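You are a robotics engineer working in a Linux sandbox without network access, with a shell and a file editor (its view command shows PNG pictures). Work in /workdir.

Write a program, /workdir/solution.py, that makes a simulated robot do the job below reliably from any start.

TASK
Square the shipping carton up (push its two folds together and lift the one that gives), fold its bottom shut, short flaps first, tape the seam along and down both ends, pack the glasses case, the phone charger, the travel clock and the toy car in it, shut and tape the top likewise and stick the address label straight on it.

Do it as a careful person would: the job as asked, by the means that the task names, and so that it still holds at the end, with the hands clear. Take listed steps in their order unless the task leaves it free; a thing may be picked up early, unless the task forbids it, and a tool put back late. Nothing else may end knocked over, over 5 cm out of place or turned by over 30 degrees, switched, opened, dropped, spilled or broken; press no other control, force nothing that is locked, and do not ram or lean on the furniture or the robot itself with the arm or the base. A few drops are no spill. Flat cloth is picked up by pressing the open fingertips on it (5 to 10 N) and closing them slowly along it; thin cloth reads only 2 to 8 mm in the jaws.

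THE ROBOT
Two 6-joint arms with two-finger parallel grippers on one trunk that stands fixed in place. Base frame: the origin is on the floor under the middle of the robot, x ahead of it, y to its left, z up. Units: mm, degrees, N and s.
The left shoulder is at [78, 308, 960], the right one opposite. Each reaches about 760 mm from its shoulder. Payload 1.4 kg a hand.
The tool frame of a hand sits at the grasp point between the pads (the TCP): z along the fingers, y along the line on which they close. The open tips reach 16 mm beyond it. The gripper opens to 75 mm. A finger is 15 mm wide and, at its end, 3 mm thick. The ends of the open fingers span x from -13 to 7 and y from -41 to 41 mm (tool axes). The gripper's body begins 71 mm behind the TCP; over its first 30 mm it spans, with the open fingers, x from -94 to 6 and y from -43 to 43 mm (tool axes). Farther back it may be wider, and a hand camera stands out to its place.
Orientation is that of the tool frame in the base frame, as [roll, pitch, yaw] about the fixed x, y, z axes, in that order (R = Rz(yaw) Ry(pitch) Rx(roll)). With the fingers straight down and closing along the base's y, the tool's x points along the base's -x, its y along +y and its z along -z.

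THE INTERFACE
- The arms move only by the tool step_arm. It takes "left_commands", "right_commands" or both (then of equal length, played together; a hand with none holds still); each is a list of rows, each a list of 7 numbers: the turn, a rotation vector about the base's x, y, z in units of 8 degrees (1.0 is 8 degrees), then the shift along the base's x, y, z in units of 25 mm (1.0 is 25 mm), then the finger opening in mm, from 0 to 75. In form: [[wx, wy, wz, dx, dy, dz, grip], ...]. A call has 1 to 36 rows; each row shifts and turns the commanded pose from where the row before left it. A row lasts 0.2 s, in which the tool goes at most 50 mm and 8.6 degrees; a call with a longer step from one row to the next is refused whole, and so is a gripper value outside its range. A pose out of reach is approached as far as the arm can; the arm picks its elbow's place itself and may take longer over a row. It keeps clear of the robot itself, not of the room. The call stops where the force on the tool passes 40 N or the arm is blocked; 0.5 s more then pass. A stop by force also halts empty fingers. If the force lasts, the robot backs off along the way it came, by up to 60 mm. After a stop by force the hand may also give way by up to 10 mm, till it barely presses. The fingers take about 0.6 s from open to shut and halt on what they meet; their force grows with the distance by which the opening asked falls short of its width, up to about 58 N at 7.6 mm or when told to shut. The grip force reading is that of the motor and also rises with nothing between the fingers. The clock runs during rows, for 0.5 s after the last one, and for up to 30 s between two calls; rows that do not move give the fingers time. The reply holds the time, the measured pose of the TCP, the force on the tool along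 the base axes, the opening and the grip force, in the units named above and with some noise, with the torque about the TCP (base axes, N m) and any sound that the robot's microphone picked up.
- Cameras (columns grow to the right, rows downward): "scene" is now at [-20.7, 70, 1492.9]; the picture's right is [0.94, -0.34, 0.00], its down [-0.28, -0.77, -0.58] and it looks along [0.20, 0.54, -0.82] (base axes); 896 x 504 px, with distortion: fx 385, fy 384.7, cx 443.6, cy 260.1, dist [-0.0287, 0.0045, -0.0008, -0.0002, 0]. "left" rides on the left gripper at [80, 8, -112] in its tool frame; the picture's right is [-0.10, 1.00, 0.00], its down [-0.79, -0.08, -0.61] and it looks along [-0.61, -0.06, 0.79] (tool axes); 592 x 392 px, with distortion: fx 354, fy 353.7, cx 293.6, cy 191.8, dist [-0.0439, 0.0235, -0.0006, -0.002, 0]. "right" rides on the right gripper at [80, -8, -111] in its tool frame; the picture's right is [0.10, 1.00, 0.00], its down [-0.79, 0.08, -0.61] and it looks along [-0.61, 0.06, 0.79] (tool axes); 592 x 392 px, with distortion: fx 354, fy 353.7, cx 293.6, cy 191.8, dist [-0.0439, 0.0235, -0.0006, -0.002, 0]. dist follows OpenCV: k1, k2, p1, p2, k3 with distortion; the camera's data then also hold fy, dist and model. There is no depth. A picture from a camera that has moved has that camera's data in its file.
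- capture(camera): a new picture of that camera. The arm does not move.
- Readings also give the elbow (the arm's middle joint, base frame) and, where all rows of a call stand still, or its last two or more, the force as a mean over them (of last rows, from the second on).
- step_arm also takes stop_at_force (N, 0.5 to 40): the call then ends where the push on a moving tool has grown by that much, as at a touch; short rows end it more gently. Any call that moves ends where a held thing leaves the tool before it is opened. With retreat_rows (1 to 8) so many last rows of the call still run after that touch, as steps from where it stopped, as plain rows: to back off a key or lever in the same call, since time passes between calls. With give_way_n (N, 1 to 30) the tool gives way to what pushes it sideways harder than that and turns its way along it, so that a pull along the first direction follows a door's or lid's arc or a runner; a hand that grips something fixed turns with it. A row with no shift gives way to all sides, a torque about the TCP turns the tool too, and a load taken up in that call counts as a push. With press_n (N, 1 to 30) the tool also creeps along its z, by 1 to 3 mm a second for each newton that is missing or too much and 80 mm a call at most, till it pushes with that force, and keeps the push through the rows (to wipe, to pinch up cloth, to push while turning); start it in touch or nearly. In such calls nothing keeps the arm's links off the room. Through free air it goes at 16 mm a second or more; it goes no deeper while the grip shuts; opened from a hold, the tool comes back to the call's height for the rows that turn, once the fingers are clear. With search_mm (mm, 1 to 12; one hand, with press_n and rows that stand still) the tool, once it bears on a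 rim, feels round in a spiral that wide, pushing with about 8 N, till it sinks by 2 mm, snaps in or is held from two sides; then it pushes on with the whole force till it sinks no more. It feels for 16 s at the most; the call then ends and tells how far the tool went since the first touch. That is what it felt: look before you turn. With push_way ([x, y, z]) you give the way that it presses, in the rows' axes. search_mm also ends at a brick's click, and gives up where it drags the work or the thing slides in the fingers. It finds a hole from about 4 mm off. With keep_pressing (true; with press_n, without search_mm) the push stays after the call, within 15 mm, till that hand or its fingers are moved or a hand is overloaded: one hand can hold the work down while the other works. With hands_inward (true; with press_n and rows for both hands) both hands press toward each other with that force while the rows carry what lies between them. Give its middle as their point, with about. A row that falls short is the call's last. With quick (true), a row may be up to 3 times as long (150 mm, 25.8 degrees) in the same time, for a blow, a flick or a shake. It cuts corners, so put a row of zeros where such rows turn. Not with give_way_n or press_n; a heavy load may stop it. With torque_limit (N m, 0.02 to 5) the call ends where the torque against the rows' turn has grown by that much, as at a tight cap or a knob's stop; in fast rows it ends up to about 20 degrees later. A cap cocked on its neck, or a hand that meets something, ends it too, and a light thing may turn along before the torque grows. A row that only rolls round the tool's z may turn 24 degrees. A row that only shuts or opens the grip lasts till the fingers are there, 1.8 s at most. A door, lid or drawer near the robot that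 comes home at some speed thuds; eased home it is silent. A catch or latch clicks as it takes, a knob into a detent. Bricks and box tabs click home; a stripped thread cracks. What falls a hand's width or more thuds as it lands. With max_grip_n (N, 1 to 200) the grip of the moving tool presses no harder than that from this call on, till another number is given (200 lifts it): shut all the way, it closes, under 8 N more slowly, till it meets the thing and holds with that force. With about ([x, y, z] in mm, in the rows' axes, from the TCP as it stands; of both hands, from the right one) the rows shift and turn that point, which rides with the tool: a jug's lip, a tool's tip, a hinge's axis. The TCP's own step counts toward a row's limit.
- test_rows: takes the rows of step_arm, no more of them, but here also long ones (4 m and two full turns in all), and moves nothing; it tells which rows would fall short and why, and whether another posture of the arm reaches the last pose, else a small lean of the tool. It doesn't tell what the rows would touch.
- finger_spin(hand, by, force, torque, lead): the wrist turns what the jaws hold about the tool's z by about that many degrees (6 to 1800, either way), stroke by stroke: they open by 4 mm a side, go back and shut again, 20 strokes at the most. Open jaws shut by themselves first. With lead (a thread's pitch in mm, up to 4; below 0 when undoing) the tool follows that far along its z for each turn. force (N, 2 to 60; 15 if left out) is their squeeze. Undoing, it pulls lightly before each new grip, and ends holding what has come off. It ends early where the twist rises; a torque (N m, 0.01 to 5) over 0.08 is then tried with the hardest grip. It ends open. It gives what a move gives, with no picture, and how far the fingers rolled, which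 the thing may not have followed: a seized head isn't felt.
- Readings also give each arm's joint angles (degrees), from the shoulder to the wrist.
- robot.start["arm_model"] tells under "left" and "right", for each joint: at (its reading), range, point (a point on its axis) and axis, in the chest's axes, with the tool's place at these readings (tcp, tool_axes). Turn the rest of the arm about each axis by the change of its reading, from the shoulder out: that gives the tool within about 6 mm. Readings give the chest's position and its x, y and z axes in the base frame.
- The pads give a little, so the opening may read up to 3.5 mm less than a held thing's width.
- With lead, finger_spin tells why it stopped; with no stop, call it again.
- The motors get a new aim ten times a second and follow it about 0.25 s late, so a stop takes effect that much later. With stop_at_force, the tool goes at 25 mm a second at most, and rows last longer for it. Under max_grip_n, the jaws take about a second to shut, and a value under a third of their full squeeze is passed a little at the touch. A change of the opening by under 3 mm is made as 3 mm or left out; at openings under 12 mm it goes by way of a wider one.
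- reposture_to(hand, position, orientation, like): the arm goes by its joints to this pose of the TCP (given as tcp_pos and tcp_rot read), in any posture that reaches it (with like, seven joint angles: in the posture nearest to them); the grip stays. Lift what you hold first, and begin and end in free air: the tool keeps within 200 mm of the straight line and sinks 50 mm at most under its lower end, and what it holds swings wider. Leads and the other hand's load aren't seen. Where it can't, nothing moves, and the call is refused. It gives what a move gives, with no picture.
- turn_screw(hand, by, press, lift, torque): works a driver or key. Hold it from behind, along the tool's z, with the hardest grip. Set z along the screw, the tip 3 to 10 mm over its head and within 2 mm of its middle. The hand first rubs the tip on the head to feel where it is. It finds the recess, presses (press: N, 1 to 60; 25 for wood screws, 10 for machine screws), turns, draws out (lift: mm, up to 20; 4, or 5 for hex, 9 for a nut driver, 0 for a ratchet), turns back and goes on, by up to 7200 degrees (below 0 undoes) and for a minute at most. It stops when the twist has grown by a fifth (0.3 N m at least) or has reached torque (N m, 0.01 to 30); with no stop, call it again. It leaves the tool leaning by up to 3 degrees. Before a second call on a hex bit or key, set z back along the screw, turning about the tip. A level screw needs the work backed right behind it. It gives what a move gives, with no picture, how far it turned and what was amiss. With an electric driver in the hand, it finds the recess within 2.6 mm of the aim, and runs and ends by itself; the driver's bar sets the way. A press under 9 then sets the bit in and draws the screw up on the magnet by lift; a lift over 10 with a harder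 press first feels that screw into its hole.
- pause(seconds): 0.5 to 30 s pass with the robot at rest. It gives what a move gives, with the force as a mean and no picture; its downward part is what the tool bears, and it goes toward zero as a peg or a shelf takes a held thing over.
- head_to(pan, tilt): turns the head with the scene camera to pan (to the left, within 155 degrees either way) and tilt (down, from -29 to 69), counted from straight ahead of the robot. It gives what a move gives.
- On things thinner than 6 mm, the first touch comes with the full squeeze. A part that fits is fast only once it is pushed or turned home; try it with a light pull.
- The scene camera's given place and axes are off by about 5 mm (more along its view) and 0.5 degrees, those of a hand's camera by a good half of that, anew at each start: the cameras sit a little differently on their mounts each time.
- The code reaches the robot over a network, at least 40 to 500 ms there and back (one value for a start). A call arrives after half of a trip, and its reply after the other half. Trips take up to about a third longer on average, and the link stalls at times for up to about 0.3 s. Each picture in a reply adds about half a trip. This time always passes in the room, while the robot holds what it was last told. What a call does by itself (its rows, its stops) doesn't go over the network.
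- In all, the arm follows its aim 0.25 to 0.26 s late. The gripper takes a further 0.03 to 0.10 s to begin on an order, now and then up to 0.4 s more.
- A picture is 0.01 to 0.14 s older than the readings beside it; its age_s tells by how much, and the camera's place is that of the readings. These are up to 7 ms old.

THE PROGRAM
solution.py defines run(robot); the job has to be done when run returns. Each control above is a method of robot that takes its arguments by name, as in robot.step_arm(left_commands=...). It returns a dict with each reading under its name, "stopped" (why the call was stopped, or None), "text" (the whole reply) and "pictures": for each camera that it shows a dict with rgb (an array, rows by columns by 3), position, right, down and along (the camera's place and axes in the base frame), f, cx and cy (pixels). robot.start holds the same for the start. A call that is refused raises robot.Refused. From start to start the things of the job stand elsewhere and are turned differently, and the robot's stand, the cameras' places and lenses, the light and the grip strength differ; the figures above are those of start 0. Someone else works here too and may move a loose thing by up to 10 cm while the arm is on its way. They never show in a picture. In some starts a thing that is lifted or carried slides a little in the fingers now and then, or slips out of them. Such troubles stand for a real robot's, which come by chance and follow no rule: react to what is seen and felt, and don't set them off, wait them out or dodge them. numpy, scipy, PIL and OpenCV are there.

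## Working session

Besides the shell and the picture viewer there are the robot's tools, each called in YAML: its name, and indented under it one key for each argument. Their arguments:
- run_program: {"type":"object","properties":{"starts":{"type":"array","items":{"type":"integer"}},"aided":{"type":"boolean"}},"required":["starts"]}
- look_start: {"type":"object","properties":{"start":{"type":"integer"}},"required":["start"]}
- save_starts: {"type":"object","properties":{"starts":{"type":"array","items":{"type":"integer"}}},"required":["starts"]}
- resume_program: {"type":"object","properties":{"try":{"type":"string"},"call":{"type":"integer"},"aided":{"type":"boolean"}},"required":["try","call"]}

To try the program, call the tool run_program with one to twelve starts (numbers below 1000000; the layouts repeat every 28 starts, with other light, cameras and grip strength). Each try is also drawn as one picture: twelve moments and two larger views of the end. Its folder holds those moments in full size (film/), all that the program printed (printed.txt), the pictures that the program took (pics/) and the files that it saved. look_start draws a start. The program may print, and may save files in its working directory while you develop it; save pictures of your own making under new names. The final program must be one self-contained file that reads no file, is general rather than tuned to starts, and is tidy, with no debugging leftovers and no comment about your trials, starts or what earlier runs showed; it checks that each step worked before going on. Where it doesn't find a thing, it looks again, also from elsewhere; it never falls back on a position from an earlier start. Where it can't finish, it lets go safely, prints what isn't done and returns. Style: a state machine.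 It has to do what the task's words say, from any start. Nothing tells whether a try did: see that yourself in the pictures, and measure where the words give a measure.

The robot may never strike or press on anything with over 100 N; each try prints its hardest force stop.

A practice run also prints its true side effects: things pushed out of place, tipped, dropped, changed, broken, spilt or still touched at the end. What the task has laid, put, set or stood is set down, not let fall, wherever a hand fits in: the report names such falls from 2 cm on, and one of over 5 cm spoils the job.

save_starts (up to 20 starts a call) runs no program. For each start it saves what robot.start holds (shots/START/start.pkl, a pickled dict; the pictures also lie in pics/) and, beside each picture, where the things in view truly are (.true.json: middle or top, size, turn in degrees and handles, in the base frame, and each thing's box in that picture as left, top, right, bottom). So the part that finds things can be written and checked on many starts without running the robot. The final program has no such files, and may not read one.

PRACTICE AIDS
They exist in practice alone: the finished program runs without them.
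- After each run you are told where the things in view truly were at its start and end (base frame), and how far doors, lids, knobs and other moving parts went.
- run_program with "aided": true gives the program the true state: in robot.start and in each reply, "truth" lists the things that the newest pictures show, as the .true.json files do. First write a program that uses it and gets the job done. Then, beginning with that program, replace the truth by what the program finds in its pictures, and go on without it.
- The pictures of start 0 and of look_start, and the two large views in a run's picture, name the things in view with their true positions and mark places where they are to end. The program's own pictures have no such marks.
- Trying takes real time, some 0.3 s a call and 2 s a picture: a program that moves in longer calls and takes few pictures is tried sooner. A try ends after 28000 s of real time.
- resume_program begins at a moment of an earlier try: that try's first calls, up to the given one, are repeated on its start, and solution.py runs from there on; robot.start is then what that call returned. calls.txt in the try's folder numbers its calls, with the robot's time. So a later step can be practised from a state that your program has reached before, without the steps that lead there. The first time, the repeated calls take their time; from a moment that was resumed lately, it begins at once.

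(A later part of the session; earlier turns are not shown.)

```bash
cd /workdir && cat src/a_maths.py src/b_arms.py
```

```text
"""Erect, tape, pack, close and label a shipping carton with two soft arms.

The file has five parts: geometry, the arms, sight, the things of the job, and the
state machine that does the job. Units are mm, degrees and N, in the base frame.
"""
import copy
import itertools
import math
from dataclasses import dataclass, field, replace
from functools import cached_property, partial

import cv2
import numpy as np
from scipy.spatial.transform import Rotation

HANDS = ('left', 'right')
SIDE = {'left': 1.0, 'right': -1.0}
OTHER = {'left': 'right', 'right': 'left'}
X, Y, Z = np.eye(3)
NONE = np.zeros(3)
TABLE_TOP = 740.0


class Setback(Exception):
    """A step did not work out; it may be tried again."""


# ---------------------------------------------------------------- geometry

def vec(*values):
    return np.array(values, float)


def norm(v):
    return np.linalg.norm(v, axis=-1)


def unit(v):
    return v / norm(v)[..., None]


def dot(a, b):
    return (a * b).sum(axis=-1)


def cross(a, b):
    return a[..., [1, 2, 0]] * b[..., [2, 0, 1]] - a[..., [2, 0, 1]] * b[..., [1, 2, 0]]


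def sin(angle):
    return np.sin(np.radians(angle))


def cos(angle):
    return np.cos(np.radians(angle))


def atan2(y, x):
    return np.degrees(np.arctan2(y, x))


def wrap(angle, period=360.0):
    return (angle + period / 2) % period - period / 2


def heading(angle):
    return X * cos(angle) + Y * sin(angle)


def bearing(v):
    return atan2(v[1], v[0])


def from_rotvec(w):
    return cv2.Rodrigues(np.radians(w))[0] if w.ndim == 1 else Rotation.from_rotvec(np.radians(w)).as_matrix()


def rotvec(R):
    return np.degrees(Rotation.from_matrix(R).as_rotvec())


def rot(axis, angle):
    return from_rotvec(unit(axis) * angle)


def axes(z, x):
    """The frame whose z is given and whose x comes nearest to the given one."""
    z, x = np.broadcast_arrays(unit(z), x)
    y = unit(cross(z, x))
    return np.stack([cross(y, z), y, z], axis=-1)


def times(R, v):
    return (R @ v[..., None])[..., 0]


def leaning(toward, lean):
    """Downward, but for a lean toward a level direction."""
    return toward * sin(lean) - Z * cos(lean)


class Blocks:
    """Cuboids, each given by its middle, its axes and half of its sizes."""

    def __init__(self, *blocks):
        self.centre = np.array([block[0] for block in blocks], float).reshape(-1, 3)
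        self.R = np.array([block[1] for block in blocks], float).reshape(-1, 3, 3)
        self.half = np.array([block[2] for block in blocks], float).reshape(-1, 3)

    def __add__(self, other):
        blocks = copy.copy(self)
        blocks.centre, blocks.R, blocks.half = (np.concatenate(pair) for pair in (
            (self.centre, other.centre), (self.R, other.R), (self.half, other.half)))
        return blocks

    def placed(self, origin, R):
        blocks = copy.copy(self)
        blocks.centre, blocks.R = origin + self.centre @ R.T, R @ self.R
        return blocks

    def local(self, points):
        flat = points @ self.R.transpose(1, 0, 2).reshape(3, -1)
        return flat.reshape(points.shape[:-1] + (-1, 3)) - np.einsum('bi,bij->bj', self.centre, self.R)

    def world(self, index, points):
        return self.centre[index] + np.einsum('nij,nj->ni', self.R[index], points)

    def gaps(self, balls):
        """How far each ball (x, y, z, radius) is from the nearest block."""
        points = np.ascontiguousarray(balls[..., :3].reshape(-1, 3).T, np.float32)
        local = self.R.transpose(0, 2, 1).astype(np.float32) @ points
        local -= np.einsum('bi,bij->bj', self.centre, self.R)[..., None].astype(np.float32)
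        beyond = np.maximum(abs(local) - self.half[..., None].astype(np.float32), 0)
        return np.sqrt((beyond ** 2).sum(axis=1).min(axis=0, initial=1e6)).reshape(balls.shape[:-1]) - balls[..., 3]

    def depths(self, origin, rays):
        """How far each ray goes till it meets a block."""
        start = self.local(origin)
        speed = self.local(origin + rays) - start + 1e-9
        near = ((-np.sign(speed) * self.half - start) / speed).max(axis=-1)
        far = ((np.sign(speed) * self.half - start) / speed).min(axis=-1)
        return np.where((near < far) & (near > 0), near, 1e5).min(axis=-1, initial=1e5)

    def edge_points(self, spacing):
        """Points along all edges: the block of each, and its place and direction in that block's axes."""
        index, points, along = [], [], []
        for b, half in enumerate(self.half):
            for axis, signs in itertools.product(range(3), itertools.product((-1, 1), repeat=2)):
                count = round(2 * half[axis] / spacing)
                for k in range(count):
                    points.append(half * (signs[:axis] + ((2 * k + 1) / count - 1,) + signs[axis:]))
                index += [b] * count
                along += [axis] * count
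        return np.array(index), np.array(points), np.eye(3)[along]

    def balls(self, spacing=30.0):
        """Tiny balls along the edges, to test these blocks against others."""
        points = self.world(*self.edge_points(spacing)[:2])
        return np.c_[points, np.zeros(len(points))]


def upright(centre, size, yaw=0.0):
    return centre, rot(Z, yaw), vec(*size) / 2


def rounded(centre, size, less):
    """A cuboid with blunt edges, as three that are each smaller along two axes."""
    return Blocks(*(upright(centre, size - less * (1 - axis)) for axis in (X, Y, Z)))


def carried(balls, p, R):
    """Balls given in a tool's axes, with the tool at one pose or many."""
    centres = p[..., None, :] + balls[:, :3] @ np.swapaxes(R, -1, -2)
    return np.concatenate([centres, np.broadcast_to(balls[:, 3:], centres.shape[:-1] + (1,))], axis=-1)


def gaps_between(a, b):
    """For each ball of a, its distance from the nearest of b."""
    p, q = a[..., :3], b[..., :3]
    square = dot(p, p)[..., :, None] + dot(q, q)[..., None, :] - 2 * p @ np.swapaxes(q, -1, -2)
    return (np.sqrt(abs(square)) - b[..., None, :, 3]).min(axis=-1) - a[..., 3]
# ---------------------------------------------------------------- the arms

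UPPER, FORE, FORE_SKEW, WRIST, HAND, CRANK, HUB = 264.0, 252.2, 13.76, 73.9, 166.5, 44.0, 20.0
Q_LOW = vec(-148, -88, 19, -88, 2, -118)
Q_HIGH = vec(173, 118, 175, 88, 178, 118)
STIFFNESS = vec(80, 80, 80, 10, 10, 10)          # N m per radian
SLACK = vec(0.2, 0.7, 0.45, 0.3, 0.4, 0.33)      # friction holds each joint back by so much
LASH = vec(0.17, 0.05, 0, 0.03, 0.05, 0)         # each link trails its motor by so much
TIP = vec(0, 0, 16)
PARKED = vec(-5, -30, 80, 50, 90, 0)

FINGER_BALLS = np.array([(2, 2, 11, 5), (-1, 3, 2, 7), (-4, 5, -10, 10), (-7, 7, -28, 13), (-28, 7, -30, 13),
                         (-10, 10, -54, 16), (-45, 10, -48, 16), (-80, 10, -58, 17)], float)
HAND_BALLS = np.array([(x, y, -88, 19) for x in (-12, -44, -76) for y in (-26, 0, 26)]
                      + [(-44, 0, -125, 32), (-44, 0, -170, 36), (80, 0, -112, 20), (45, 0, -118, 11),
                         (18, 0, -122, 11)], float)
TRUNK = Blocks(upright((35, 0, 875), (250, 820, 40)), upright((-10, 0, 1200), (90, 90, 640)))
TABLE = Blocks(upright((500, 0, TABLE_TOP - 100), (3000, 3000, 200)))


class Chain:
    """An arm's kinematics, with the faults of its joints' zeros and of its footing."""

    def __init__(self, hand, faults=(0,) * 11):
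        faults = np.array(faults, float)
        self.side = SIDE[hand]
        self.zero = faults[:6]
        self.foot = vec(60, 300 * self.side, 960) + faults[6:9]
        self.tilt = from_rotvec(vec(*faults[9:], 0))

    def joints(self, p, R):
        """The joint angles for tool poses; out of reach, the elbow's angle runs on below its range."""
        z, x = R[..., 2] @ self.tilt, R[..., 0] @ self.tilt
        c = (p - self.foot) @ self.tilt - HAND * z - CRANK * x
        radial = unit(c * (1, 1, 0))
        aside = np.degrees(np.arcsin(np.clip(dot(z, cross(Z, radial)), -1, 1)))
        pitch = atan2(dot(z, radial), z[..., 2]) % 360
        under = cos(pitch)[..., None] * radial - sin(pitch)[..., None] * Z
        roll = atan2(dot(cross(under, x), z), dot(under, x))
        out, up = dot(c, radial) - HUB - WRIST * sin(pitch), c[..., 2] - WRIST * cos(pitch)
        span = np.hypot(out, up)
        bend = np.degrees(np.arccos(np.clip((span ** 2 - UPPER ** 2 - FORE ** 2) / (2 * UPPER * FORE), -1, 1)))
        shoulder = atan2(out, up) - atan2(FORE * sin(bend), UPPER + FORE * cos(bend))
        elbow = bend + FORE_SKEW
        return np.stack([-self.side * atan2(c[..., 1], c[..., 0]), shoulder,
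                         elbow - np.maximum(0, span - UPPER - FORE), pitch - shoulder - elbow,
                         90 + self.side * aside, -self.side * roll], axis=-1) - self.zero

    def links(self, q):
        """Shoulder, elbow, wrist and the wrist's centre, the way its motor stands out, and the tool's pose."""
        swing, shoulder, elbow, wrist, aside, roll = np.moveaxis(q + self.zero, -1, 0)[..., None]
        ahead, left, up = self.tilt.T
        radial = cos(swing) * ahead - self.side * sin(swing) * left
        across = cross(up, radial)
        pitch, aside, roll = shoulder + elbow + wrist, self.side * (aside - 90), -self.side * roll
        points = [self.foot + HUB * radial]
        for length, angle in ((UPPER, shoulder), (FORE, shoulder + elbow - FORE_SKEW), (WRIST, pitch)):
            points.append(points[-1] + length * (sin(angle) * radial + cos(angle) * up))
        under = cos(pitch) * radial - sin(pitch) * up
        z = cos(aside) * (sin(pitch) * radial + cos(pitch) * up) + sin(aside) * across
        x = cos(roll) * under + sin(roll) * cross(z, under)
        return (*points, -under, points[-1] + HAND * z + CRANK * x, np.stack([x, cross(z, x), z], axis=-1))

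    def pose(self, q):
        return self.links(q)[-2:]

    def jacobian(self, q):
        """Shift (mm) and turn (rad) of the tool for a radian of each joint."""
        p, R = self.pose(q + np.vstack([np.zeros(6), np.degrees(np.eye(6) * 1e-4)]))
        turn = R[1:] @ R[0].T
        return np.c_[p[1:] - p[0], turn[:, 2, 1], turn[:, 0, 2], turn[:, 1, 0]].T / 1e-4

    def balls(self, q, grip):
        """The arm as balls (x, y, z, radius), from the fingertips back."""
        shoulder, elbow, wrist, centre, out, p, R = self.links(q)
        finger = FINGER_BALLS + vec(0, grip / 2, 0, 0)
        fingers = np.stack([finger, finger * (1, -1, 1, 1)], axis=1).reshape(-1, 4)
        rest = [(centre + 65 * out, 36), (wrist + 45 * out + 0.27 * (centre - wrist), 30)]
        rest += [(wrist + (elbow - wrist) * s, 42) for s in (0, 0.25, 0.5, 0.75, 1)]
        rest += [(elbow + (shoulder - elbow) * s, 42) for s in (0.25, 0.5)]
        rest = np.stack([np.insert(point, 3, radius, axis=-1) for point, radius in rest], axis=-2)
        return np.concatenate([carried(np.vstack([fingers, HAND_BALLS]), p, R), rest], axis=-2)


@dataclass
class Aim:
    """Where a point of the tool is to be, and with what force it is to push there; near is what it works on."""
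    point: np.ndarray
    R: np.ndarray
    at: np.ndarray = field(default_factory=NONE.copy)
    push: np.ndarray = field(default_factory=NONE.copy)
    grip: float = None
    near: Blocks = field(default_factory=Blocks)

    @property
    def tcp(self):
        return self.point - times(self.R, self.at)

    @property
    def wrench(self):
        return np.r_[self.push, cross(self.R @ self.at, self.push)]

    def by(self, shift=NONE, **changes):
        return replace(self, point=self.point + shift, **changes)


@dataclass
class Load:
    """What a hand carries, in the tool's axes."""
    weight: float = 0.0
    centre: np.ndarray = field(default_factory=NONE.copy)
    balls: np.ndarray = field(default_factory=lambda: np.zeros((0, 4)))


class Arm:
    """One arm's state, and the rows that bring its soft joints to an aim."""

    def __init__(self, hand, reply):
        self.hand = hand
        self.nominal = self.chain = Chain(hand)
        self.lag = np.zeros(6)
        self.load = Load()
        self.read(reply)
        self.grip = min(75, round(self.width))
        self.forget()

    def read(self, reply):
        R = Rotation.from_euler('xyz', reply[self.hand + '_tcp_rot'], degrees=True).as_matrix()
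        self.reading = (vec(*reply[self.hand + '_tcp_pos']), R)
        self.q = self.nominal.joints(*self.reading) - self.lag
        self.force = vec(*reply[self.hand + '_force'])
        self.width = reply[self.hand + '_width']

    def here(self, at=NONE):
        p, R = self.chain.pose(self.q)
        return Aim(p + R @ at, R, at)

    def joints(self, aim):
        return self.chain.joints(aim.tcp, aim.R)

    def posture(self, q):
        return Aim(*self.chain.pose(q))

    def balls(self, q, grip=None, load=None):
        balls, load = self.chain.balls(q, max(self.width, self.grip) if grip is None else grip), load or self.load
        if len(load.balls):
            balls = np.concatenate([balls, carried(load.balls, *self.chain.pose(q))], axis=-2)
        return balls

    def forget(self):
        """After a stop the robot commands the pose that the tool has got to."""
        self.aim = self.here()
        self.way = np.zeros(6)
        self.bias = np.zeros(6)
        self.command = self.nominal.pose(self.q + self.lag + self.give(self.q, self.aim.R, np.zeros(6)))

    def give(self, q, R, wrench):
        """How far the joints yield to the load in the hand and to a push."""
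        lift = Z * self.load.weight
        wrench = wrench + np.r_[lift, cross(R @ self.load.centre, lift)]
        if not wrench.any():
            return np.zeros(6)
        return np.degrees(self.chain.jacobian(q).T @ wrench / 1000 / STIFFNESS)

    def rows_needed(self, aim, step, turn):
        return max(norm(aim.tcp - self.aim.tcp) / step, norm(rotvec(aim.R @ self.aim.R.T)) / turn,
                   norm(aim.push - self.aim.push) / 2.5, 1 if aim.grip is None else 1 + abs(aim.grip - self.grip) // 7)

    def rows_to(self, aim, count):
        old, old_grip, rows = self.aim, self.grip, []
        begin, swing = old.tcp + old.R @ aim.at, rotvec(aim.R @ old.R.T)
        last = self.joints(old)
        for s in np.arange(1, count + 1) / count:
            R = from_rotvec(swing * s) @ old.R
            q = self.chain.joints(begin + (aim.point - begin) * s - R @ aim.at, R)
            self.way = np.clip(self.way + (q - last) / 0.15, -1, 1)
            self.lag = np.clip(self.lag + q - last, -LASH, LASH)
            if aim.grip is not None:
                self.grip = old_grip + (aim.grip - old_grip) * s
            wrench = old.wrench + (aim.wrench - old.wrench) * s
            wanted = q + self.lag + self.bias + SLACK * self.way + self.give(q, R, wrench)
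            rows.append(self.row_to(*self.nominal.pose(np.clip(wanted, Q_LOW, Q_HIGH))))
            last = q
        self.aim = replace(aim, grip=None)
        return rows

    def row_to(self, p, R):
        shift, swing = p - self.command[0], rotvec(R @ self.command[1].T)
        share = min(1.0, 49 / max(norm(shift), 1e-9), 8.5 / max(norm(swing), 1e-9))
        self.command = (self.command[0] + shift * share, from_rotvec(swing * share) @ self.command[1])
        return [float(value) for value in (*swing * share / 8, *shift * share / 25, np.clip(self.grip, 0, 75))]

    def correct(self):
        """Shift the command by what the joints have missed, and by their slack where they must turn back."""
        miss = self.joints(self.aim) - self.q
        way = np.sign(miss) * (abs(miss) > 0.06)
        self.bias = np.clip(self.bias + miss * abs(way), -2.0, 2.0)
        self.way = np.where(way * self.way < 0, 0.5 * way, self.way)

    def miss(self):
        return self.here(self.aim.at).point - self.aim.point

    def lack(self):
        """By how much the push falls short, to judge by how far the tool has stayed behind."""
        way = self.aim.push / max(norm(self.aim.push), 1e-9)
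        return np.clip(-dot(self.miss(), way) / 7, -1.5, 1.5)

    def is_there(self, tolerance):
        return max(norm(self.miss()), norm(rotvec(self.aim.R @ self.here().R.T))) < tolerance


def joint_room(q):
    """By how much the joint nearest to its end stays clear of it."""
    return np.minimum(q - Q_LOW, Q_HIGH - q).min(axis=-1)


def joint_line(a, b, step):
    return np.linspace(a, b, max(2, math.ceil(abs(b - a).max() / step) + 1))


def find_route(start, goal, is_free, clearance):
    """Postures between which straight moves of the joints are free; two trees grow till they meet."""
    if is_free(start, goal):
        return [start, goal]
    rng = np.random.default_rng(0)
    trees = [[[start]], [[goal]]]
    for tree, reach in itertools.product(trees, (5, 8, 12, 16)):
        around = np.clip(tree[-1][-1] + reach * unit(rng.normal(size=(150, 6))), Q_LOW + 1, Q_HIGH - 1)
        clearest = around[np.argsort(np.exp(-clearance(around) / 12).sum(axis=1))[:20]]
        tree += itertools.islice((tree[-1] + [q] for q in clearest if is_free(tree[-1][-1], q)), 1)
    for k in range(500):
        grown, other = trees[k % 2], trees[1 - k % 2]
        target = rng.dirichlet((0.6, 0.6, 0.6)) @ [start, goal, PARKED] + rng.normal(0, 5 + k / 15, 6)
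        target = np.clip(target, Q_LOW + 3, Q_HIGH - 3)
        branch = min(grown, key=lambda path: norm(path[-1] - target))
        target = branch[-1] + (target - branch[-1]) * min(1, rng.uniform(8, 50) / norm(target - branch[-1]))
        if not is_free(branch[-1], target):
            continue
        grown.append(branch + [target])
        partner = min(other, key=lambda path: norm(path[-1] - target))
        if is_free(target, partner[-1]):
            path = (grown[-1] + partner[::-1])[::1 if k % 2 == 0 else -1]
            route, reached = [start], 0
            while reached < len(path) - 1:
                reached = next((j for j in range(len(path) - 1, reached + 1, -1)
                                if is_free(path[reached], path[j])), reached + 1)
                route.append(path[reached])
            return route
    return None


class Body:
    """Both arms."""

    def __init__(self, robot):
        self.robot = robot
        self.arms = {hand: Arm(hand, robot.start) for hand in HANDS}
        self.left, self.right = self.arms.values()
        self.heard = ''

    def take(self, reply):
        for arm in self.arms.values():
            arm.read(reply)
        self.heard += ' '.join(line for line in reply['text'].split('\n') if 'heard' in line)
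        return reply

    def move(self, left=None, right=None, step=30.0, turn=6.0, rest=0, **options):
        """Lead the hands through their aims, in time with each other; tell why the robot stopped, if it did."""
        paths = {self.arms[hand]: [path] if isinstance(path, Aim) else list(path)
                 for hand, path in zip(HANDS, (left, right)) if path}
        rows = {arm: [] for arm in paths}
        for k in range(max(map(len, paths.values()))):
            aims = {arm: path[min(k, len(path) - 1)] for arm, path in paths.items()}
            count = math.ceil(max(arm.rows_needed(aim, step, turn) for arm, aim in aims.items()))
            for arm, aim in aims.items():
                rows[arm] += arm.rows_to(aim, count)
        for arm in rows:
            rows[arm] += [arm.row_to(*arm.command)] * rest
        stopped = None
        for k in range(0, len(rows[arm]), 36):
            part = {arm.hand + '_commands': rows[arm][k:k + 36] for arm in rows}
            reply = self.take(self.robot.step_arm(**part, **options))
            stopped = reply['stopped'] or ('out of reach' if 'out of reach' in reply['text'] else None)
            if stopped:
                break
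        if stopped or 'stop_at_force' in options:
            for arm in self.arms.values():
                arm.forget()
        return stopped

    def go(self, **move):
        """A move that must not be stopped."""
        stopped = self.move(**move)
        if stopped:
            raise Setback(f'the arm was stopped ({stopped})')

    def settle(self, *hands, tolerance=1.2):
        """Bring hands that are in free air exactly to their aims."""
        for _ in range(4):
            astray = [self.arms[hand] for hand in hands if not self.arms[hand].is_there(tolerance)]
            if not astray:
                return
            for arm in astray:
                arm.correct()
            self.go(**{arm.hand: arm.aim for arm in astray})

    def reach(self, tolerance=1.2, step=30.0, **paths):
        self.go(step=step, **paths)
        self.settle(*paths, tolerance=tolerance)

    def insist(self, **paths):
        """Lead hands against something that yields; each pushes the harder, the more it stays behind."""
        more = dict.fromkeys(paths, 0.0)
        for aims in zip(*paths.values()):
            for _ in range(4):
                self.go(step=7, turn=4, **{hand: aim.by(push=aim.push * (1 + more[hand] / max(norm(aim.push), 3)))
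                                           for hand, aim in zip(paths, aims)})
                lacks = {hand: self.arms[hand].lack() for hand in paths}
                more = {hand: np.clip(more[hand] + lacks[hand], -2, 7) * bool(lacks[hand]) for hand in paths}
                if max(lacks.values()) < 1.2:
                    break

    def feel(self, way, **aims):
        """Press lightly on a surface at each aim; tell by how much it lies off the aim."""
        self.go(step=5, **{hand: aim.by(way * 2, push=way * 4) for hand, aim in aims.items()})
        return {hand: way * dot(self.arms[hand].here(aim.at).point - aim.point, way) for hand, aim in aims.items()}

    def set_grip(self, force=200, **openings):
        for hand, opening in openings.items():
            self.arms[hand].grip = opening
        self.move(rest=2, max_grip_n=force, **{hand: self.arms[hand].aim for hand in openings})

    def clearance(self, obstacles, **postures):
        """For each ball of the arms at these postures, its distance from the obstacles and from the other arm."""
        balls = {hand: arm.balls(postures.get(hand, arm.q)) for hand, arm in self.arms.items()}
        return np.concatenate([np.minimum((obstacles + TABLE).gaps(balls[hand]),
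                                          gaps_between(balls[hand], balls[OTHER[hand]])) for hand in postures], axis=-1)

    def travel(self, obstacles, **goals):
        """Take hands to their goals through free air: together if the straight way is free, else one by one."""
        starts = {hand: self.arms[hand].joints(self.arms[hand].aim) for hand in goals}
        ends = {hand: self.arms[hand].joints(goal) for hand, goal in goals.items()}
        start, end = (np.concatenate(list(postures.values())) for postures in (starts, ends))
        at_start, at_end = self.clearance(obstacles, **starts), self.clearance(obstacles, **ends)

        def clearance(postures):
            return self.clearance(obstacles, **dict(zip(goals, np.hsplit(postures, len(goals)))))

        def is_free(a, b, margin=22):
            line = joint_line(a, b, 2.0)
            wanted = np.minimum(at_start + 0.5 * norm(line - start)[:, None], at_end + 0.5 * norm(line - end)[:, None])
            return bool((clearance(line) > np.minimum(wanted - 3, margin)).all())

        if len(goals) > 1 and not is_free(start, end):
            for hand in sorted(goals, key=lambda hand: -self.clearance(Blocks(), **{hand: ends[hand]}).min()):
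                self.travel(obstacles, **{hand: goals[hand]})
            return
        route = find_route(start, end, is_free, clearance) or find_route(start, end, partial(is_free, margin=8), clearance)
        if not route:
            raise Setback('the arm has no free way')
        line = np.vstack([joint_line(a, b, 0.3) for a, b in zip(route, route[1:])])
        lines = dict(zip(goals, np.hsplit(line, len(goals))))
        poses = [self.arms[hand].chain.pose(lines[hand]) for hand in goals]
        rows = np.max([np.maximum(norm(np.diff(p, axis=0)) / 40, norm(rotvec(R[1:] @ R[:-1].transpose(0, 2, 1))) / 7.2)
                       for p, R in poses], axis=0).cumsum()
        marks = np.searchsorted(rows, np.arange(0.5, rows[-1] - 0.3))
        self.go(step=48, turn=8.4, **{hand: [*map(self.arms[hand].posture, lines[hand][marks]), goals[hand].by(grip=None)]
                                      for hand in goals})
```

```bash
cd /workdir && cat src/c_plan.py src/f_moves.py
```

```text
# ---------------------------------------------------------------- planning

AMPLE, SCANT = 25.0, 6.0                         # room beyond which more is no better, and the least that will do
# How much nearer than the forearm each ball may come to the work: the fingertips touch it.
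LEEWAY = np.r_[np.repeat((99, 99, 22, 17, 15, 14, 14, 14), 2), [12] * (len(HAND_BALLS) + 2), [0] * 7]


class Ways:
    """The paths that a hand may take: a function of some numbers, and the lowest, best and highest of each."""

    def __init__(self, path, *ranges, load=None):
        self.path, self.load = path, load
        self.low, self.best, self.high = np.array(ranges, float).T

    def draw(self, rng, about, spread):
        reach, count = (self.high - self.low) * spread, min(6 ** len(about), 300)
        low, high = np.maximum(self.low, about - reach), np.minimum(self.high, about + reach)
        return np.vstack([about, rng.uniform(low, high, (count, len(about)))])

    def oddness(self, numbers):
        return 16 * (((numbers - self.best) / (self.high - self.low + 1e-9)) ** 2).sum(axis=1)


@dataclass
class Choice:
    """One of a hand's ways, and the room that it leaves to joint limits, obstacles and the other arm."""
    ways: Ways
    numbers: np.ndarray
    room: float = -1e3
    merit: float = -1e3
    balls: np.ndarray = None

    @property
    def aims(self):
        return self.ways.path(*self.numbers)


def choose(arm, ways, numbers, obstacles, other):
    """The best of some ways, given the other arm's balls at each aim of its path."""
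    aims = ways.path(*numbers.T[..., None])
    q = np.stack([np.broadcast_to(arm.joints(aim), (len(numbers), 6)) for aim in aims], axis=1)
    room = np.minimum((q - Q_LOW) * (3, 3, 0.9, 3, 3, 3), (Q_HIGH - q) * 3).min(axis=(1, 2), initial=AMPLE)
    if room.max() < -AMPLE:
        return Choice(ways, numbers[room.argmax()], room.max(), room.max())
    kept = np.argsort(-np.minimum(room + AMPLE * (np.arange(len(room)) == 0), 12), kind='stable')[:50]
    numbers, q, room = numbers[kept], q[kept], room[kept]
    balls = []
    for k, aim in enumerate(aims):
        balls.append(arm.balls(q[:, k], aim.grip, ways.load))
        near = (aim.near + TABLE).gaps(balls[-1][:, :len(LEEWAY)]) + LEEWAY
        room = np.minimum(room, np.minimum(near.min(axis=1), obstacles.gaps(balls[-1]).min(axis=1)))
    balls = np.stack(balls, axis=1)
    if other is not None:
        room = np.minimum(room, gaps_between(balls, other).min(axis=(1, 2)) - 6)
    merit = room - ways.oddness(numbers)
    best = merit.argmax()
    return Choice(ways, numbers[best], room[best], merit[best], balls[best])


def plan(body, obstacles, ways, spreads=(1, 1, 1, 0.4, 0.25, 0.15, 0.08)):
    """A choice for each hand that has ways; the hands choose in turn, ever nearer to their last choice.

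    Of a list of such ways the best is taken, of a tuple the worst.
    """
    if isinstance(ways, list):
        return max((plan(body, obstacles, one, spreads) for one in ways), key=partial(least, measure='merit'))
    if isinstance(ways, tuple):
        first = plan(body, obstacles, ways[0], spreads)
        others = [plan(body, obstacles, one, spreads) for one in ways[1:] if least(first) > 0]
        return min([first, *others], key=partial(least, measure='merit'))
    rng = np.random.default_rng(0)
    chosen = {hand: Choice(ways[hand], ways[hand].best) for hand in ways}
    for spread, hand in itertools.product(spreads, ways):
        idle = body.arms[OTHER[hand]]
        other = chosen[idle.hand].balls if idle.hand in ways else idle.balls(idle.q)
        numbers = ways[hand].draw(rng, chosen[hand].numbers, spread)
        chosen[hand] = choose(body.arms[hand], ways[hand], numbers, obstacles, other)
        if chosen[hand].balls is None:
            return {hand: chosen[hand]}
    return chosen


def least(chosen, measure='room'):
    return min(getattr(choice, measure) for choice in chosen.values())
# ---------------------------------------------------------------- how the hands may do each step
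# Each function here gives, for one or both hands, the ways among which the planner chooses.

CAMERA_AT = vec(80, 0, -112)                     # in the tool's axes
CLEAR_SIGHT = unit(vec(-0.38, 0, 0.92))          # where a hand camera looks past the fingers
GENTLE = 20.0                                    # the grip on the goods
SQUEEZE = 11.0                                   # with which the hands carry the carton between them
# The stages of a way along which the carton is taken: the share of the way, and the lift.
STAGES = (0, 0), (0, 10), (0.25, 10), (0.5, 10), (0.75, 10), (1, 10), (1, 0)
# The leading fingertip's way in creasing a short flap: inside the hinge, below it, and the jaws' opening.
DEEP_CREASE = (42, 25, 60), (32, 42, 40), (27, 44, 30)
SHALLOW_CREASE = (44, 18, 66), (42, 28, 58), (40, 33, 52)
# The push that a long flap takes at each angle.
LONG_FOLD = (0, 2), (12, 5.5), (23, 7), (34, 7), (46, 7), (60, 7), (75, 7), (90, 8)


def dragging(carton, goal):
    """Both hands press on the flat carton and slide it."""
    clear = 30 + WIDTH * sin(carton.corner)

    def path(side, apart, across, lean, toward, roll):
        R = axes(leaning(heading(toward), lean), heading(toward + roll))
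        spot = X * -side * apart + Y * across + Z * 11
        begin, end = (at.centre + times(at.R, spot) for at in (carton, goal))
        pull = 3 * (end - begin) / (norm(end - begin)[..., None] + 10)
        return [Aim(point, rot(Z, at.yaw - carton.yaw) @ R, TIP, push, 0)
                for at, point, push in ((carton, begin + Z * clear, NONE), (carton, begin, Z * -6), (goal, end, pull - Z * 6),
                                        (goal, end, Z * -2), (goal, end + Z * clear, NONE))]

    return {hand: Ways(partial(path, SIDE[hand]), (80, 120, 150), (-35, 0, 35), (0, 0, 40), (-70, 0, 70),
                       (90, 180, 270)) for hand in HANDS}


def pin(carton, lean, depth, aside):
    """Shut fingertips on the strip of the flat carton's lower layer that shows in front of the short flap."""
    u, v, _ = carton.R.T
    point = carton.flap(3).point(0, FLAP - depth, -BOARD / 2, 15)
    return Aim(point, axes(leaning(v, lean) + u * sin(aside), -u), TIP, grip=0)


def on_fold(carton, corner, lean, aside):
    """An open hand's lower fingertip behind the right fold, when the walls have opened so far."""
    u, v, _ = carton.R.T
    foot = carton.point((LENGTH - WIDTH * cos(carton.corner)) / 2, -28, 2)
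    out = (WIDTH - 3) * cos(corner) + max(0, corner - 60) * 0.25
    up = WIDTH * sin(corner) - min(corner / 4, 13)
    return Aim(foot + u * out + Z * up, axes(leaning(-u, lean) + v * sin(aside), -v), TIP - Y * 38, grip=75)


def squaring(carton):
    """The left hand holds the lower layer down, the right pushes its fold toward the other and lifts it."""
    u, v, _ = carton.R.T

    def opened(corner):
        return replace(carton, corner=corner).moved(u * WIDTH / 2 * (cos(corner) - cos(carton.corner))).blocks

    def left(lean, aside):
        return [pin(carton, 28, -20, aside), pin(carton, 28, 5, aside).by(near=opened(22)), pin(carton, lean, -20, aside),
                *(pin(carton, lean, lean / 4, aside).by(near=opened(corner)) for corner in (50, 90, 135))]

    def right(*lean):
        return [on_fold(carton, 0, *lean).by(u * 20), on_fold(carton, 22, *lean), on_fold(carton, 0, *lean),
                *(on_fold(carton, corner, *lean) for corner in (50, 90, 150))]

    return {'left': Ways(left, (32, 46, 55), (-5, 0, 35)), 'right': Ways(right, (18, 25, 40), (-10, 0, 40))}


def carrying(carton, goal, left, from_above):
    """The jaws stand astride two edges, and the outer pads hold the stiff carton by two opposite walls.

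    In a quarter turn the hands go along for the first half; then the carton pivots between the pads.
    """
    pivot = 45 * (goal.lying != carton.lying)

    def path(side, inward, pitch, face):
        depth = np.clip(75 * sin(inward) * cos(abs(pitch) + pivot / 2) - 14, 20, 42)

        def hold(share, lift, off=0.0):
            held, slope = carton.on_way(goal, share, lift), pitch + pivot * min(0.5, 1.5 - 2 * share)
            wall, away = held.flap(side), -Z if carton.lying else -held.flap(left).along
            away, down, half = (-wall.up, -away, LONG_HINGE) if from_above else (away, -wall.up, wall.length / 2 + SLOT)
            ahead = away * cos(slope) + down * sin(slope)
            R = axes(ahead * cos(inward) + wall.inward * sin(inward), cross(ahead, wall.inward) * np.sign(face))
            middle = (wall.hinge + held.flap(side, -1).hinge) / 2
            return Aim(middle - wall.inward * (BOARD / 2 + off) + away * (depth - half), R, TIP + Y * 37.5 * np.sign(face),
                       wall.inward * (0 if off else SQUEEZE), 75, held.blocks)

        return [hold(0, 0, 30), hold(0, 0, 3), *(hold(*stage) for stage in STAGES), hold(1, -4), hold(1, 0, 3), hold(1, 0, 25)]

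    return {hand: Ways(partial(path, side), (28 + pivot / 3, 45 + pivot / 5, 65), (pivot * 0.7 - 45, 0, 45 - pivot * 0.7), (-1, 0.01, 1))
            for hand, side in zip(HANDS, (left, (left + 2) % 4))}


def means_of_moving(carton, goal):
    """The holds by which the carton can be taken to a goal."""
    if carton.corner < 25:
        return [dragging(carton, goal)]
    if goal.lying and not carton.slack:
        return [carrying(carton, goal, 2, False)]
    if carton.lying:
        return [pinching(carton, goal, **{hand: 1}) for hand in HANDS]
    lefts = [side for side in range(4) if carton.flap(side).inward[1] + goal.flap(side).inward[1] < -0.6]
    pinches = [pinching(carton, goal, left=left, right=(left + 2) % 4)
               for left in lefts if max(carton.upper[left % 2::2]) < 15]
    return pinches + [carrying(carton, goal, left, above) for left in lefts for above in (False, True) if not carton.slack]


def tipping(carton):
    return means_of_moving(carton, carton.tipped())


def pinching(carton, goal, **sides):
    """Each hand pinches the open flap on a side; so they take the carton to its goal."""
    def path(side, along, slant, face, first_bend, last_bend):
        def hold(share, lift, grip=0, back=0.0):
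            held = carton.on_way(goal, share, lift)
            flap, bend = held.flap(side), carton.upper[side] + first_bend + (last_bend - first_bend) * share
            R = axes(flap.along * sin(slant) - flap.radial(bend) * cos(slant), flap.along * np.sign(face))
            return Aim(flap.point(bend, 58 + back, 0, along), R, grip=grip, near=held.blocks if grip else Blocks())

        return [hold(0, 0, 56, 45), hold(0, 0, 56), hold(0, 0), *(hold(*stage) for stage in STAGES),
                hold(1, 0, 40), hold(1, 0, 40, 42)]

    spread, bend = (45, 14) if carton.lying else (85, 5) if 1 in sides.values() else (30, 5)
    return {hand: Ways(partial(path, side), (-spread, 0, spread), (-55, 0, 55), (-1, 0.01, 1), *[(-bend, 0, bend)] * 2)
            for hand, side in sides.items()}


def with_flaps(carton, **angles):
    """The carton with its upper flaps at these angles: short and long, or far and near for one long flap."""
    names = (('short',), ('far', 'long'), ('short',), ('near', 'long'))
    return replace(carton, upper=tuple(next((angles[name] for name in own if name in angles), old)
                                       for own, old in zip(names, carton.upper)))


def leading_tip(flap, into, across, face, near, point, push=NONE, grip=75):
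    """An aim for the inner fingertip of a hand that leans into the carton over a flap's hinge, and closes across it."""
    closing = flap.radial(90 - into)
    z = times(rot(closing, across), flap.radial(180 - into))
    return Aim(point, axes(z, cross(closing * np.sign(face), z)), TIP + Y * np.sign(face) * grip / 2, push, grip, near)


def folding_short(carton):
    """An open hand's leading finger folds a short flap in; astride the wall, the jaws then crease it beyond flat."""
    near = with_flaps(carton, short=170).blocks

    def path(side, *stance):
        flap = carton.flap(side)
        tip = partial(leading_tip, flap, *stance, near)
        crease = SHALLOW_CREASE if side == 0 and any(carton.lower) else DEEP_CREASE
        return [tip(flap.point(0, 61, 28)),
                *(tip(flap.point(angle, 61 - angle / 9, 4), flap.normal(angle) * -min(2 + angle / 6, 5))
                  for angle in range(0, 91, 15)),
                *(tip(flap.point(90, inside, -below), Z * -4, grip) for inside, below, grip in crease),
                tip(flap.point(90, 42, -25), grip=64), tip(flap.point(90, 45, 30)), tip(flap.point(90, -30, 45))]

    return {hand: Ways(partial(path, side), (0, 12, 22), (-50, 0, 50), (-1, 0.01, 1))
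            for hand, side in zip(HANDS, (2, 0))}


def folding_long(carton):
    """Each hand in turn folds a long flap, while the other backs the opposite wall.

    Where the short flap at its end has sprung up, the right hand stands astride the wall and holds that down too.
    """
    sprung = carton.upper[0] < 80
    along = 50.0 * sprung
    shut = with_flaps(carton, short=95, long=90).blocks

    def stages(side, into, across, roll):
        flap = carton.flap(side)
        R = axes(leaning(flap.inward, into) + flap.along * np.tan(np.radians(across)), heading(roll))

        def tip(angle, radius, off, force=0.0):
            return Aim(flap.point(angle, radius, off) + carton.R[:, 0] * along, R, TIP, flap.normal(angle) * -force, 0,
                       shut + Blocks(flap.block(angle)))

        fold = [tip(0, 65, 24), *(tip(angle, 65 - angle / 20, 5, force) for angle, force in LONG_FOLD), tip(60, 60, 8), tip(30, 55, 15)]
        back = [tip(0, -12, 24), *(tip(0, -12, 5, force * cos(angle)) for angle, force in LONG_FOLD)]
        return fold, back + back[:1] * 2

    def left(*stance):
        fold, back = stages(1, *stance)
        return fold[:1] + fold + back[:1] + back

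    def right(into, across, roll, aside, face):
        fold, back = stages(3, into, across, roll)
        if not sprung:
            return back[:1] + back + fold[:1] + fold
        flap = carton.flap(3)
        tip = partial(leading_tip, flap, 6, aside, face, shut + Blocks(flap.block(0)), grip=36)
        above, on = tip(flap.point(90, 20, 92, along + 5)), tip(flap.point(90, 24, 0, along + 5))
        stand = [on.by(flap.inward * 9 + Z * -3, push=aim.push - Z * 3) for aim in back[1:-2]]
        return [above, on, *stand, on, above, above.by(flap.inward * -50), *fold]

    stance = (10, 28, 50), (-45, 0, 45), (0, 180, 360)
    return {'left': Ways(left, *stance), 'right': Ways(right, *stance, (-30, 0, 30), (-1, 0.01, 1))}


# The tape gun in the left hand, whose fingers slant along the handle toward the roller.
GUN_HOLD, GUN_AXES = vec(-55, -17, 29), axes(leaning(X, 42), -X)
GUN_BALLS = np.array([(*vec(35, 8, 29) + 30 * heading(angle), 30) for angle in range(0, 360, 60)]
                     + [(x, y, z, 13) for x, y in ((143, -52), (125, -30), (105, -5)) for z in (13, 45)]
                     + [(x, -17, 29, 17) for x in range(-140, -20, 25)]
                     + [(x, -34 - x / 10, 3, 5) for x in range(-30, 120, 36)], float)
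GUN = Load(5.4, (vec(25, -2, 29) - GUN_HOLD) @ GUN_AXES, carried(GUN_BALLS, -GUN_HOLD @ GUN_AXES, GUN_AXES.T))
ROLLER = (vec(143, -52, 29) - GUN_HOLD) @ GUN_AXES
# The roller's way: along the seam and above it, the handle's lean ahead, and the push ahead and down.
# On the end wall the gun is tilted back till its blade cuts.
STROKE = ((-88, 10, 56, 1.5, 8), (-100, 14, 56, 0, 0), (-132, 12, 56, 0, 0), (-132, -26, 56, 0, 0),
          (-122, -26, 56, -6, 0), (-122, -46, 56, -6, 1), (-124, -48, 45, -7, 0), (-128, -48, 32, -7, 0),
          (-145, -46, 38, 0, 0), (-145, 20, 42, 0, 0))


def on_seam(carton, along, up):
    return carton.frame[0] + carton.R[:, 0] * along + Z * (LONG_HINGE + BOARD / 2 + up)


def fetching(gun):
    """The left hand comes down on the handle of the lying gun."""
    def path(ahead, rise):
        grasp = Aim(gun.point(*GUN_HOLD), gun.R @ GUN_AXES, grip=60)
        return [grasp.by(gun.R[:, 0] * ahead + Z * rise), grasp]

    return {'left': Ways(path, (-20, 0, 60), (45, 60, 70))}


def rolling(carton, along, up, lean, forward, down):
    """The gun with its roller at a place by the seam, on its way toward the robot."""
    ahead, across = -carton.R[:, 0], -carton.R[:, 1]
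    return Aim(on_seam(carton, along, up), axes(across, leaning(-ahead, lean)) @ GUN_AXES, ROLLER,
               ahead * forward - Z * down, 0)


def taping(carton, begin=15):
    """The right hand holds the near flap down; the roller shuts the far one and lays tape to the near end and down it."""
    shut = with_flaps(carton, short=90, long=90)
    far, near = shut.flap(1), shut.flap(3)

    def gun(lean):
        landing = [rolling(shut, begin, up, lean, 0, down).by(far.point(max(angle, carton.upper[1]), FLAP) - far.point(90, FLAP))
                   for angle, up, down in ((45, 35, 0), (45, 15, 0), (60, 12, 4), (75, 12, 6), (90, 12, 11))]
        return landing[:1] * 4 + landing + [rolling(shut, *stage) for stage in STROKE + STROKE[-1:]]

    def holder(along, lean, toward, roll):
        R = axes(leaning(heading(carton.yaw + toward), lean), heading(roll))
        aims = [Aim(near.point(angle, 45, off, along), R, TIP, near.normal(angle) * -force, 0,
                    shut.blocks + Blocks(near.block(angle), far.block(45)))
                for angle, off, force in ((45, 25, 0), (48, 5, 1), (62, 5, 3), (76, 5, 6), (90, 3, 14), (90, 25, 0))]
        return aims[:-1] + aims[-2:-1] * (4 + len(STROKE)) + aims[-1:]

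    return {'left': Ways(gun, (40, 48, 58), load=GUN),
            'right': Ways(holder, (0, 60, 92), (0, 10, 55), (30, 90, 200), (90, 200, 330))}


def peering(hand, point, carton):
    """A hand's camera looks down on a point, as steeply as may be."""
    def path(tilt_x, tilt_y, roll, distance):
        R = axes(X * sin(tilt_x) + Y * sin(tilt_y) - Z, heading(roll)) @ axes(CLEAR_SIGHT, X).T
        return [Aim(point, R, CAMERA_AT + CLEAR_SIGHT * distance, grip=75, near=carton.blocks)]

    return {hand: Ways(path, (-30, 0, 30), (-30, 0, 30), (0, 180, 360), (200, 230, 330))}


@dataclass
class Stowage:
    """A good's place in the carton and its turn there, its width in the jaws, and how far off its middle they may hold it."""
    place: tuple
    turn: float
    width: float
    leeway: float


GOODS = {'charger': Stowage((-44, 31), 90, 30, 9), 'car': Stowage((55, 31), 90, 34, 5),
         'case': Stowage((18, -29), 0, 54, 20), 'clock': Stowage((-3, 35), 90, 56, 0)}


def stowed(carton, name):
    return Thing(name, carton.point(*GOODS[name].place, 2 * BOARD - 4), carton.yaw + GOODS[name].turn)


def packing(carton, good, others, packed):
    """The right hand takes a good from among others and stands it in the carton; it leans to fit between the flaps."""
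    stowage, goal = GOODS[good.name], stowed(carton, good.name)
    inside = sum((stowed(carton, name).bulk for name in packed), carton.blocks)

    def path(lean, tilt, off, height, face, ends):
        along = heading(-stowage.turn)
        R = axes(leaning(along, lean), along * np.sign(face))
        at = times(np.swapaxes(R, -1, -2), -along * off - Z * height)
        pick = Aim(good.centre + Z * 4, rot(Z, good.yaw + 180 * (ends < 0)) @ R, at, grip=stowage.width + 18, near=others)
        place = Aim(goal.centre + Z * (abs(sin(tilt)) * stowage.width / 2), rot(carton.R[:, 0], tilt) @ goal.R @ R, at,
                    grip=stowage.width + 8, near=inside)
        return [pick.by(Z * 30 - pick.R[..., 2] * 35), pick, place, place.by(Z * 110),
                place.by(Z * 184 - carton.R[:, 1] * max(0, y), R=rot(carton.R[:, 0], 12) @ goal.R @ R)]

    (x, y), height = stowage.place, max(29, good.blocks.balls(10)[:, 2].max() - TABLE_TOP - 14)
    return {'right': Ways(path, x / 2.2 + vec(-14, 0, 14), y / 3 + vec(-6, 0, 6), vec(-1, x / 60, 1) * stowage.leeway,
                          height + vec(-2, 0, 2), (-1, 0.01, 1), (-1 * (good.name != 'charger'), 0.01, 1))}


def on_label(label, slant, pitch, face):
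    """Fingertips that close from above and below on the label's free end."""
    ahead = heading(label.yaw + 90 + slant)
    R = axes(leaning(ahead, 90 - pitch), cross(ahead, Z) * np.sign(face))
    return Aim(label.point(0, -46, 75) + label.R[:, 0] * 27 * sin(slant), R, Z * 10, grip=30)


def label_on(carton, ends, aside):
    """The label in its place: along the seam, with its free end toward one end of the carton."""
    top = on_seam(carton, -42 * np.sign(ends), 0) + carton.R[:, 1] * aside
    return Thing('label', top - Z * 75, carton.yaw - 90 * np.sign(ends))


def labelling(carton, label):
    """The right hand draws the label off the feeder and brings it to the carton, where the left presses it on."""
    def ways(goal):
        def right(slant, pitch, face):
            hold = on_label(label, slant, pitch, face)
            laid = on_label(goal, slant, pitch + 4, face).by(Z * 7, grip=0, near=carton.blocks)
            return [hold.by(hold.R[..., 2] * vec(-35, -35, 0)), hold, hold.by(label.R[:, 1] * -15 + Z * 100, grip=0),
                    laid.by(Z * 60), laid, laid.by(laid.R[..., 2] * -45, grip=14)]

        def left(lean, toward, roll):
            press = Aim(goal.point(0, 18, 75), axes(leaning(heading(toward), lean), heading(roll)), TIP, Z * -8, 0, carton.blocks)
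            return [press.by(Z * 55, push=NONE)] * 4 + [press] * 2

        return {'right': Ways(right, (-90, 0, 90), (2, 8, 20), (-1, 0.01, 1)),
                'left': Ways(left, (0, 8, 45), (-120, -45, 30), (60, 180, 300))}

    return [ways(label_on(carton, ends, -28 * np.sign(carton.R[0, 1]))) for ends in (1, -1)]
```

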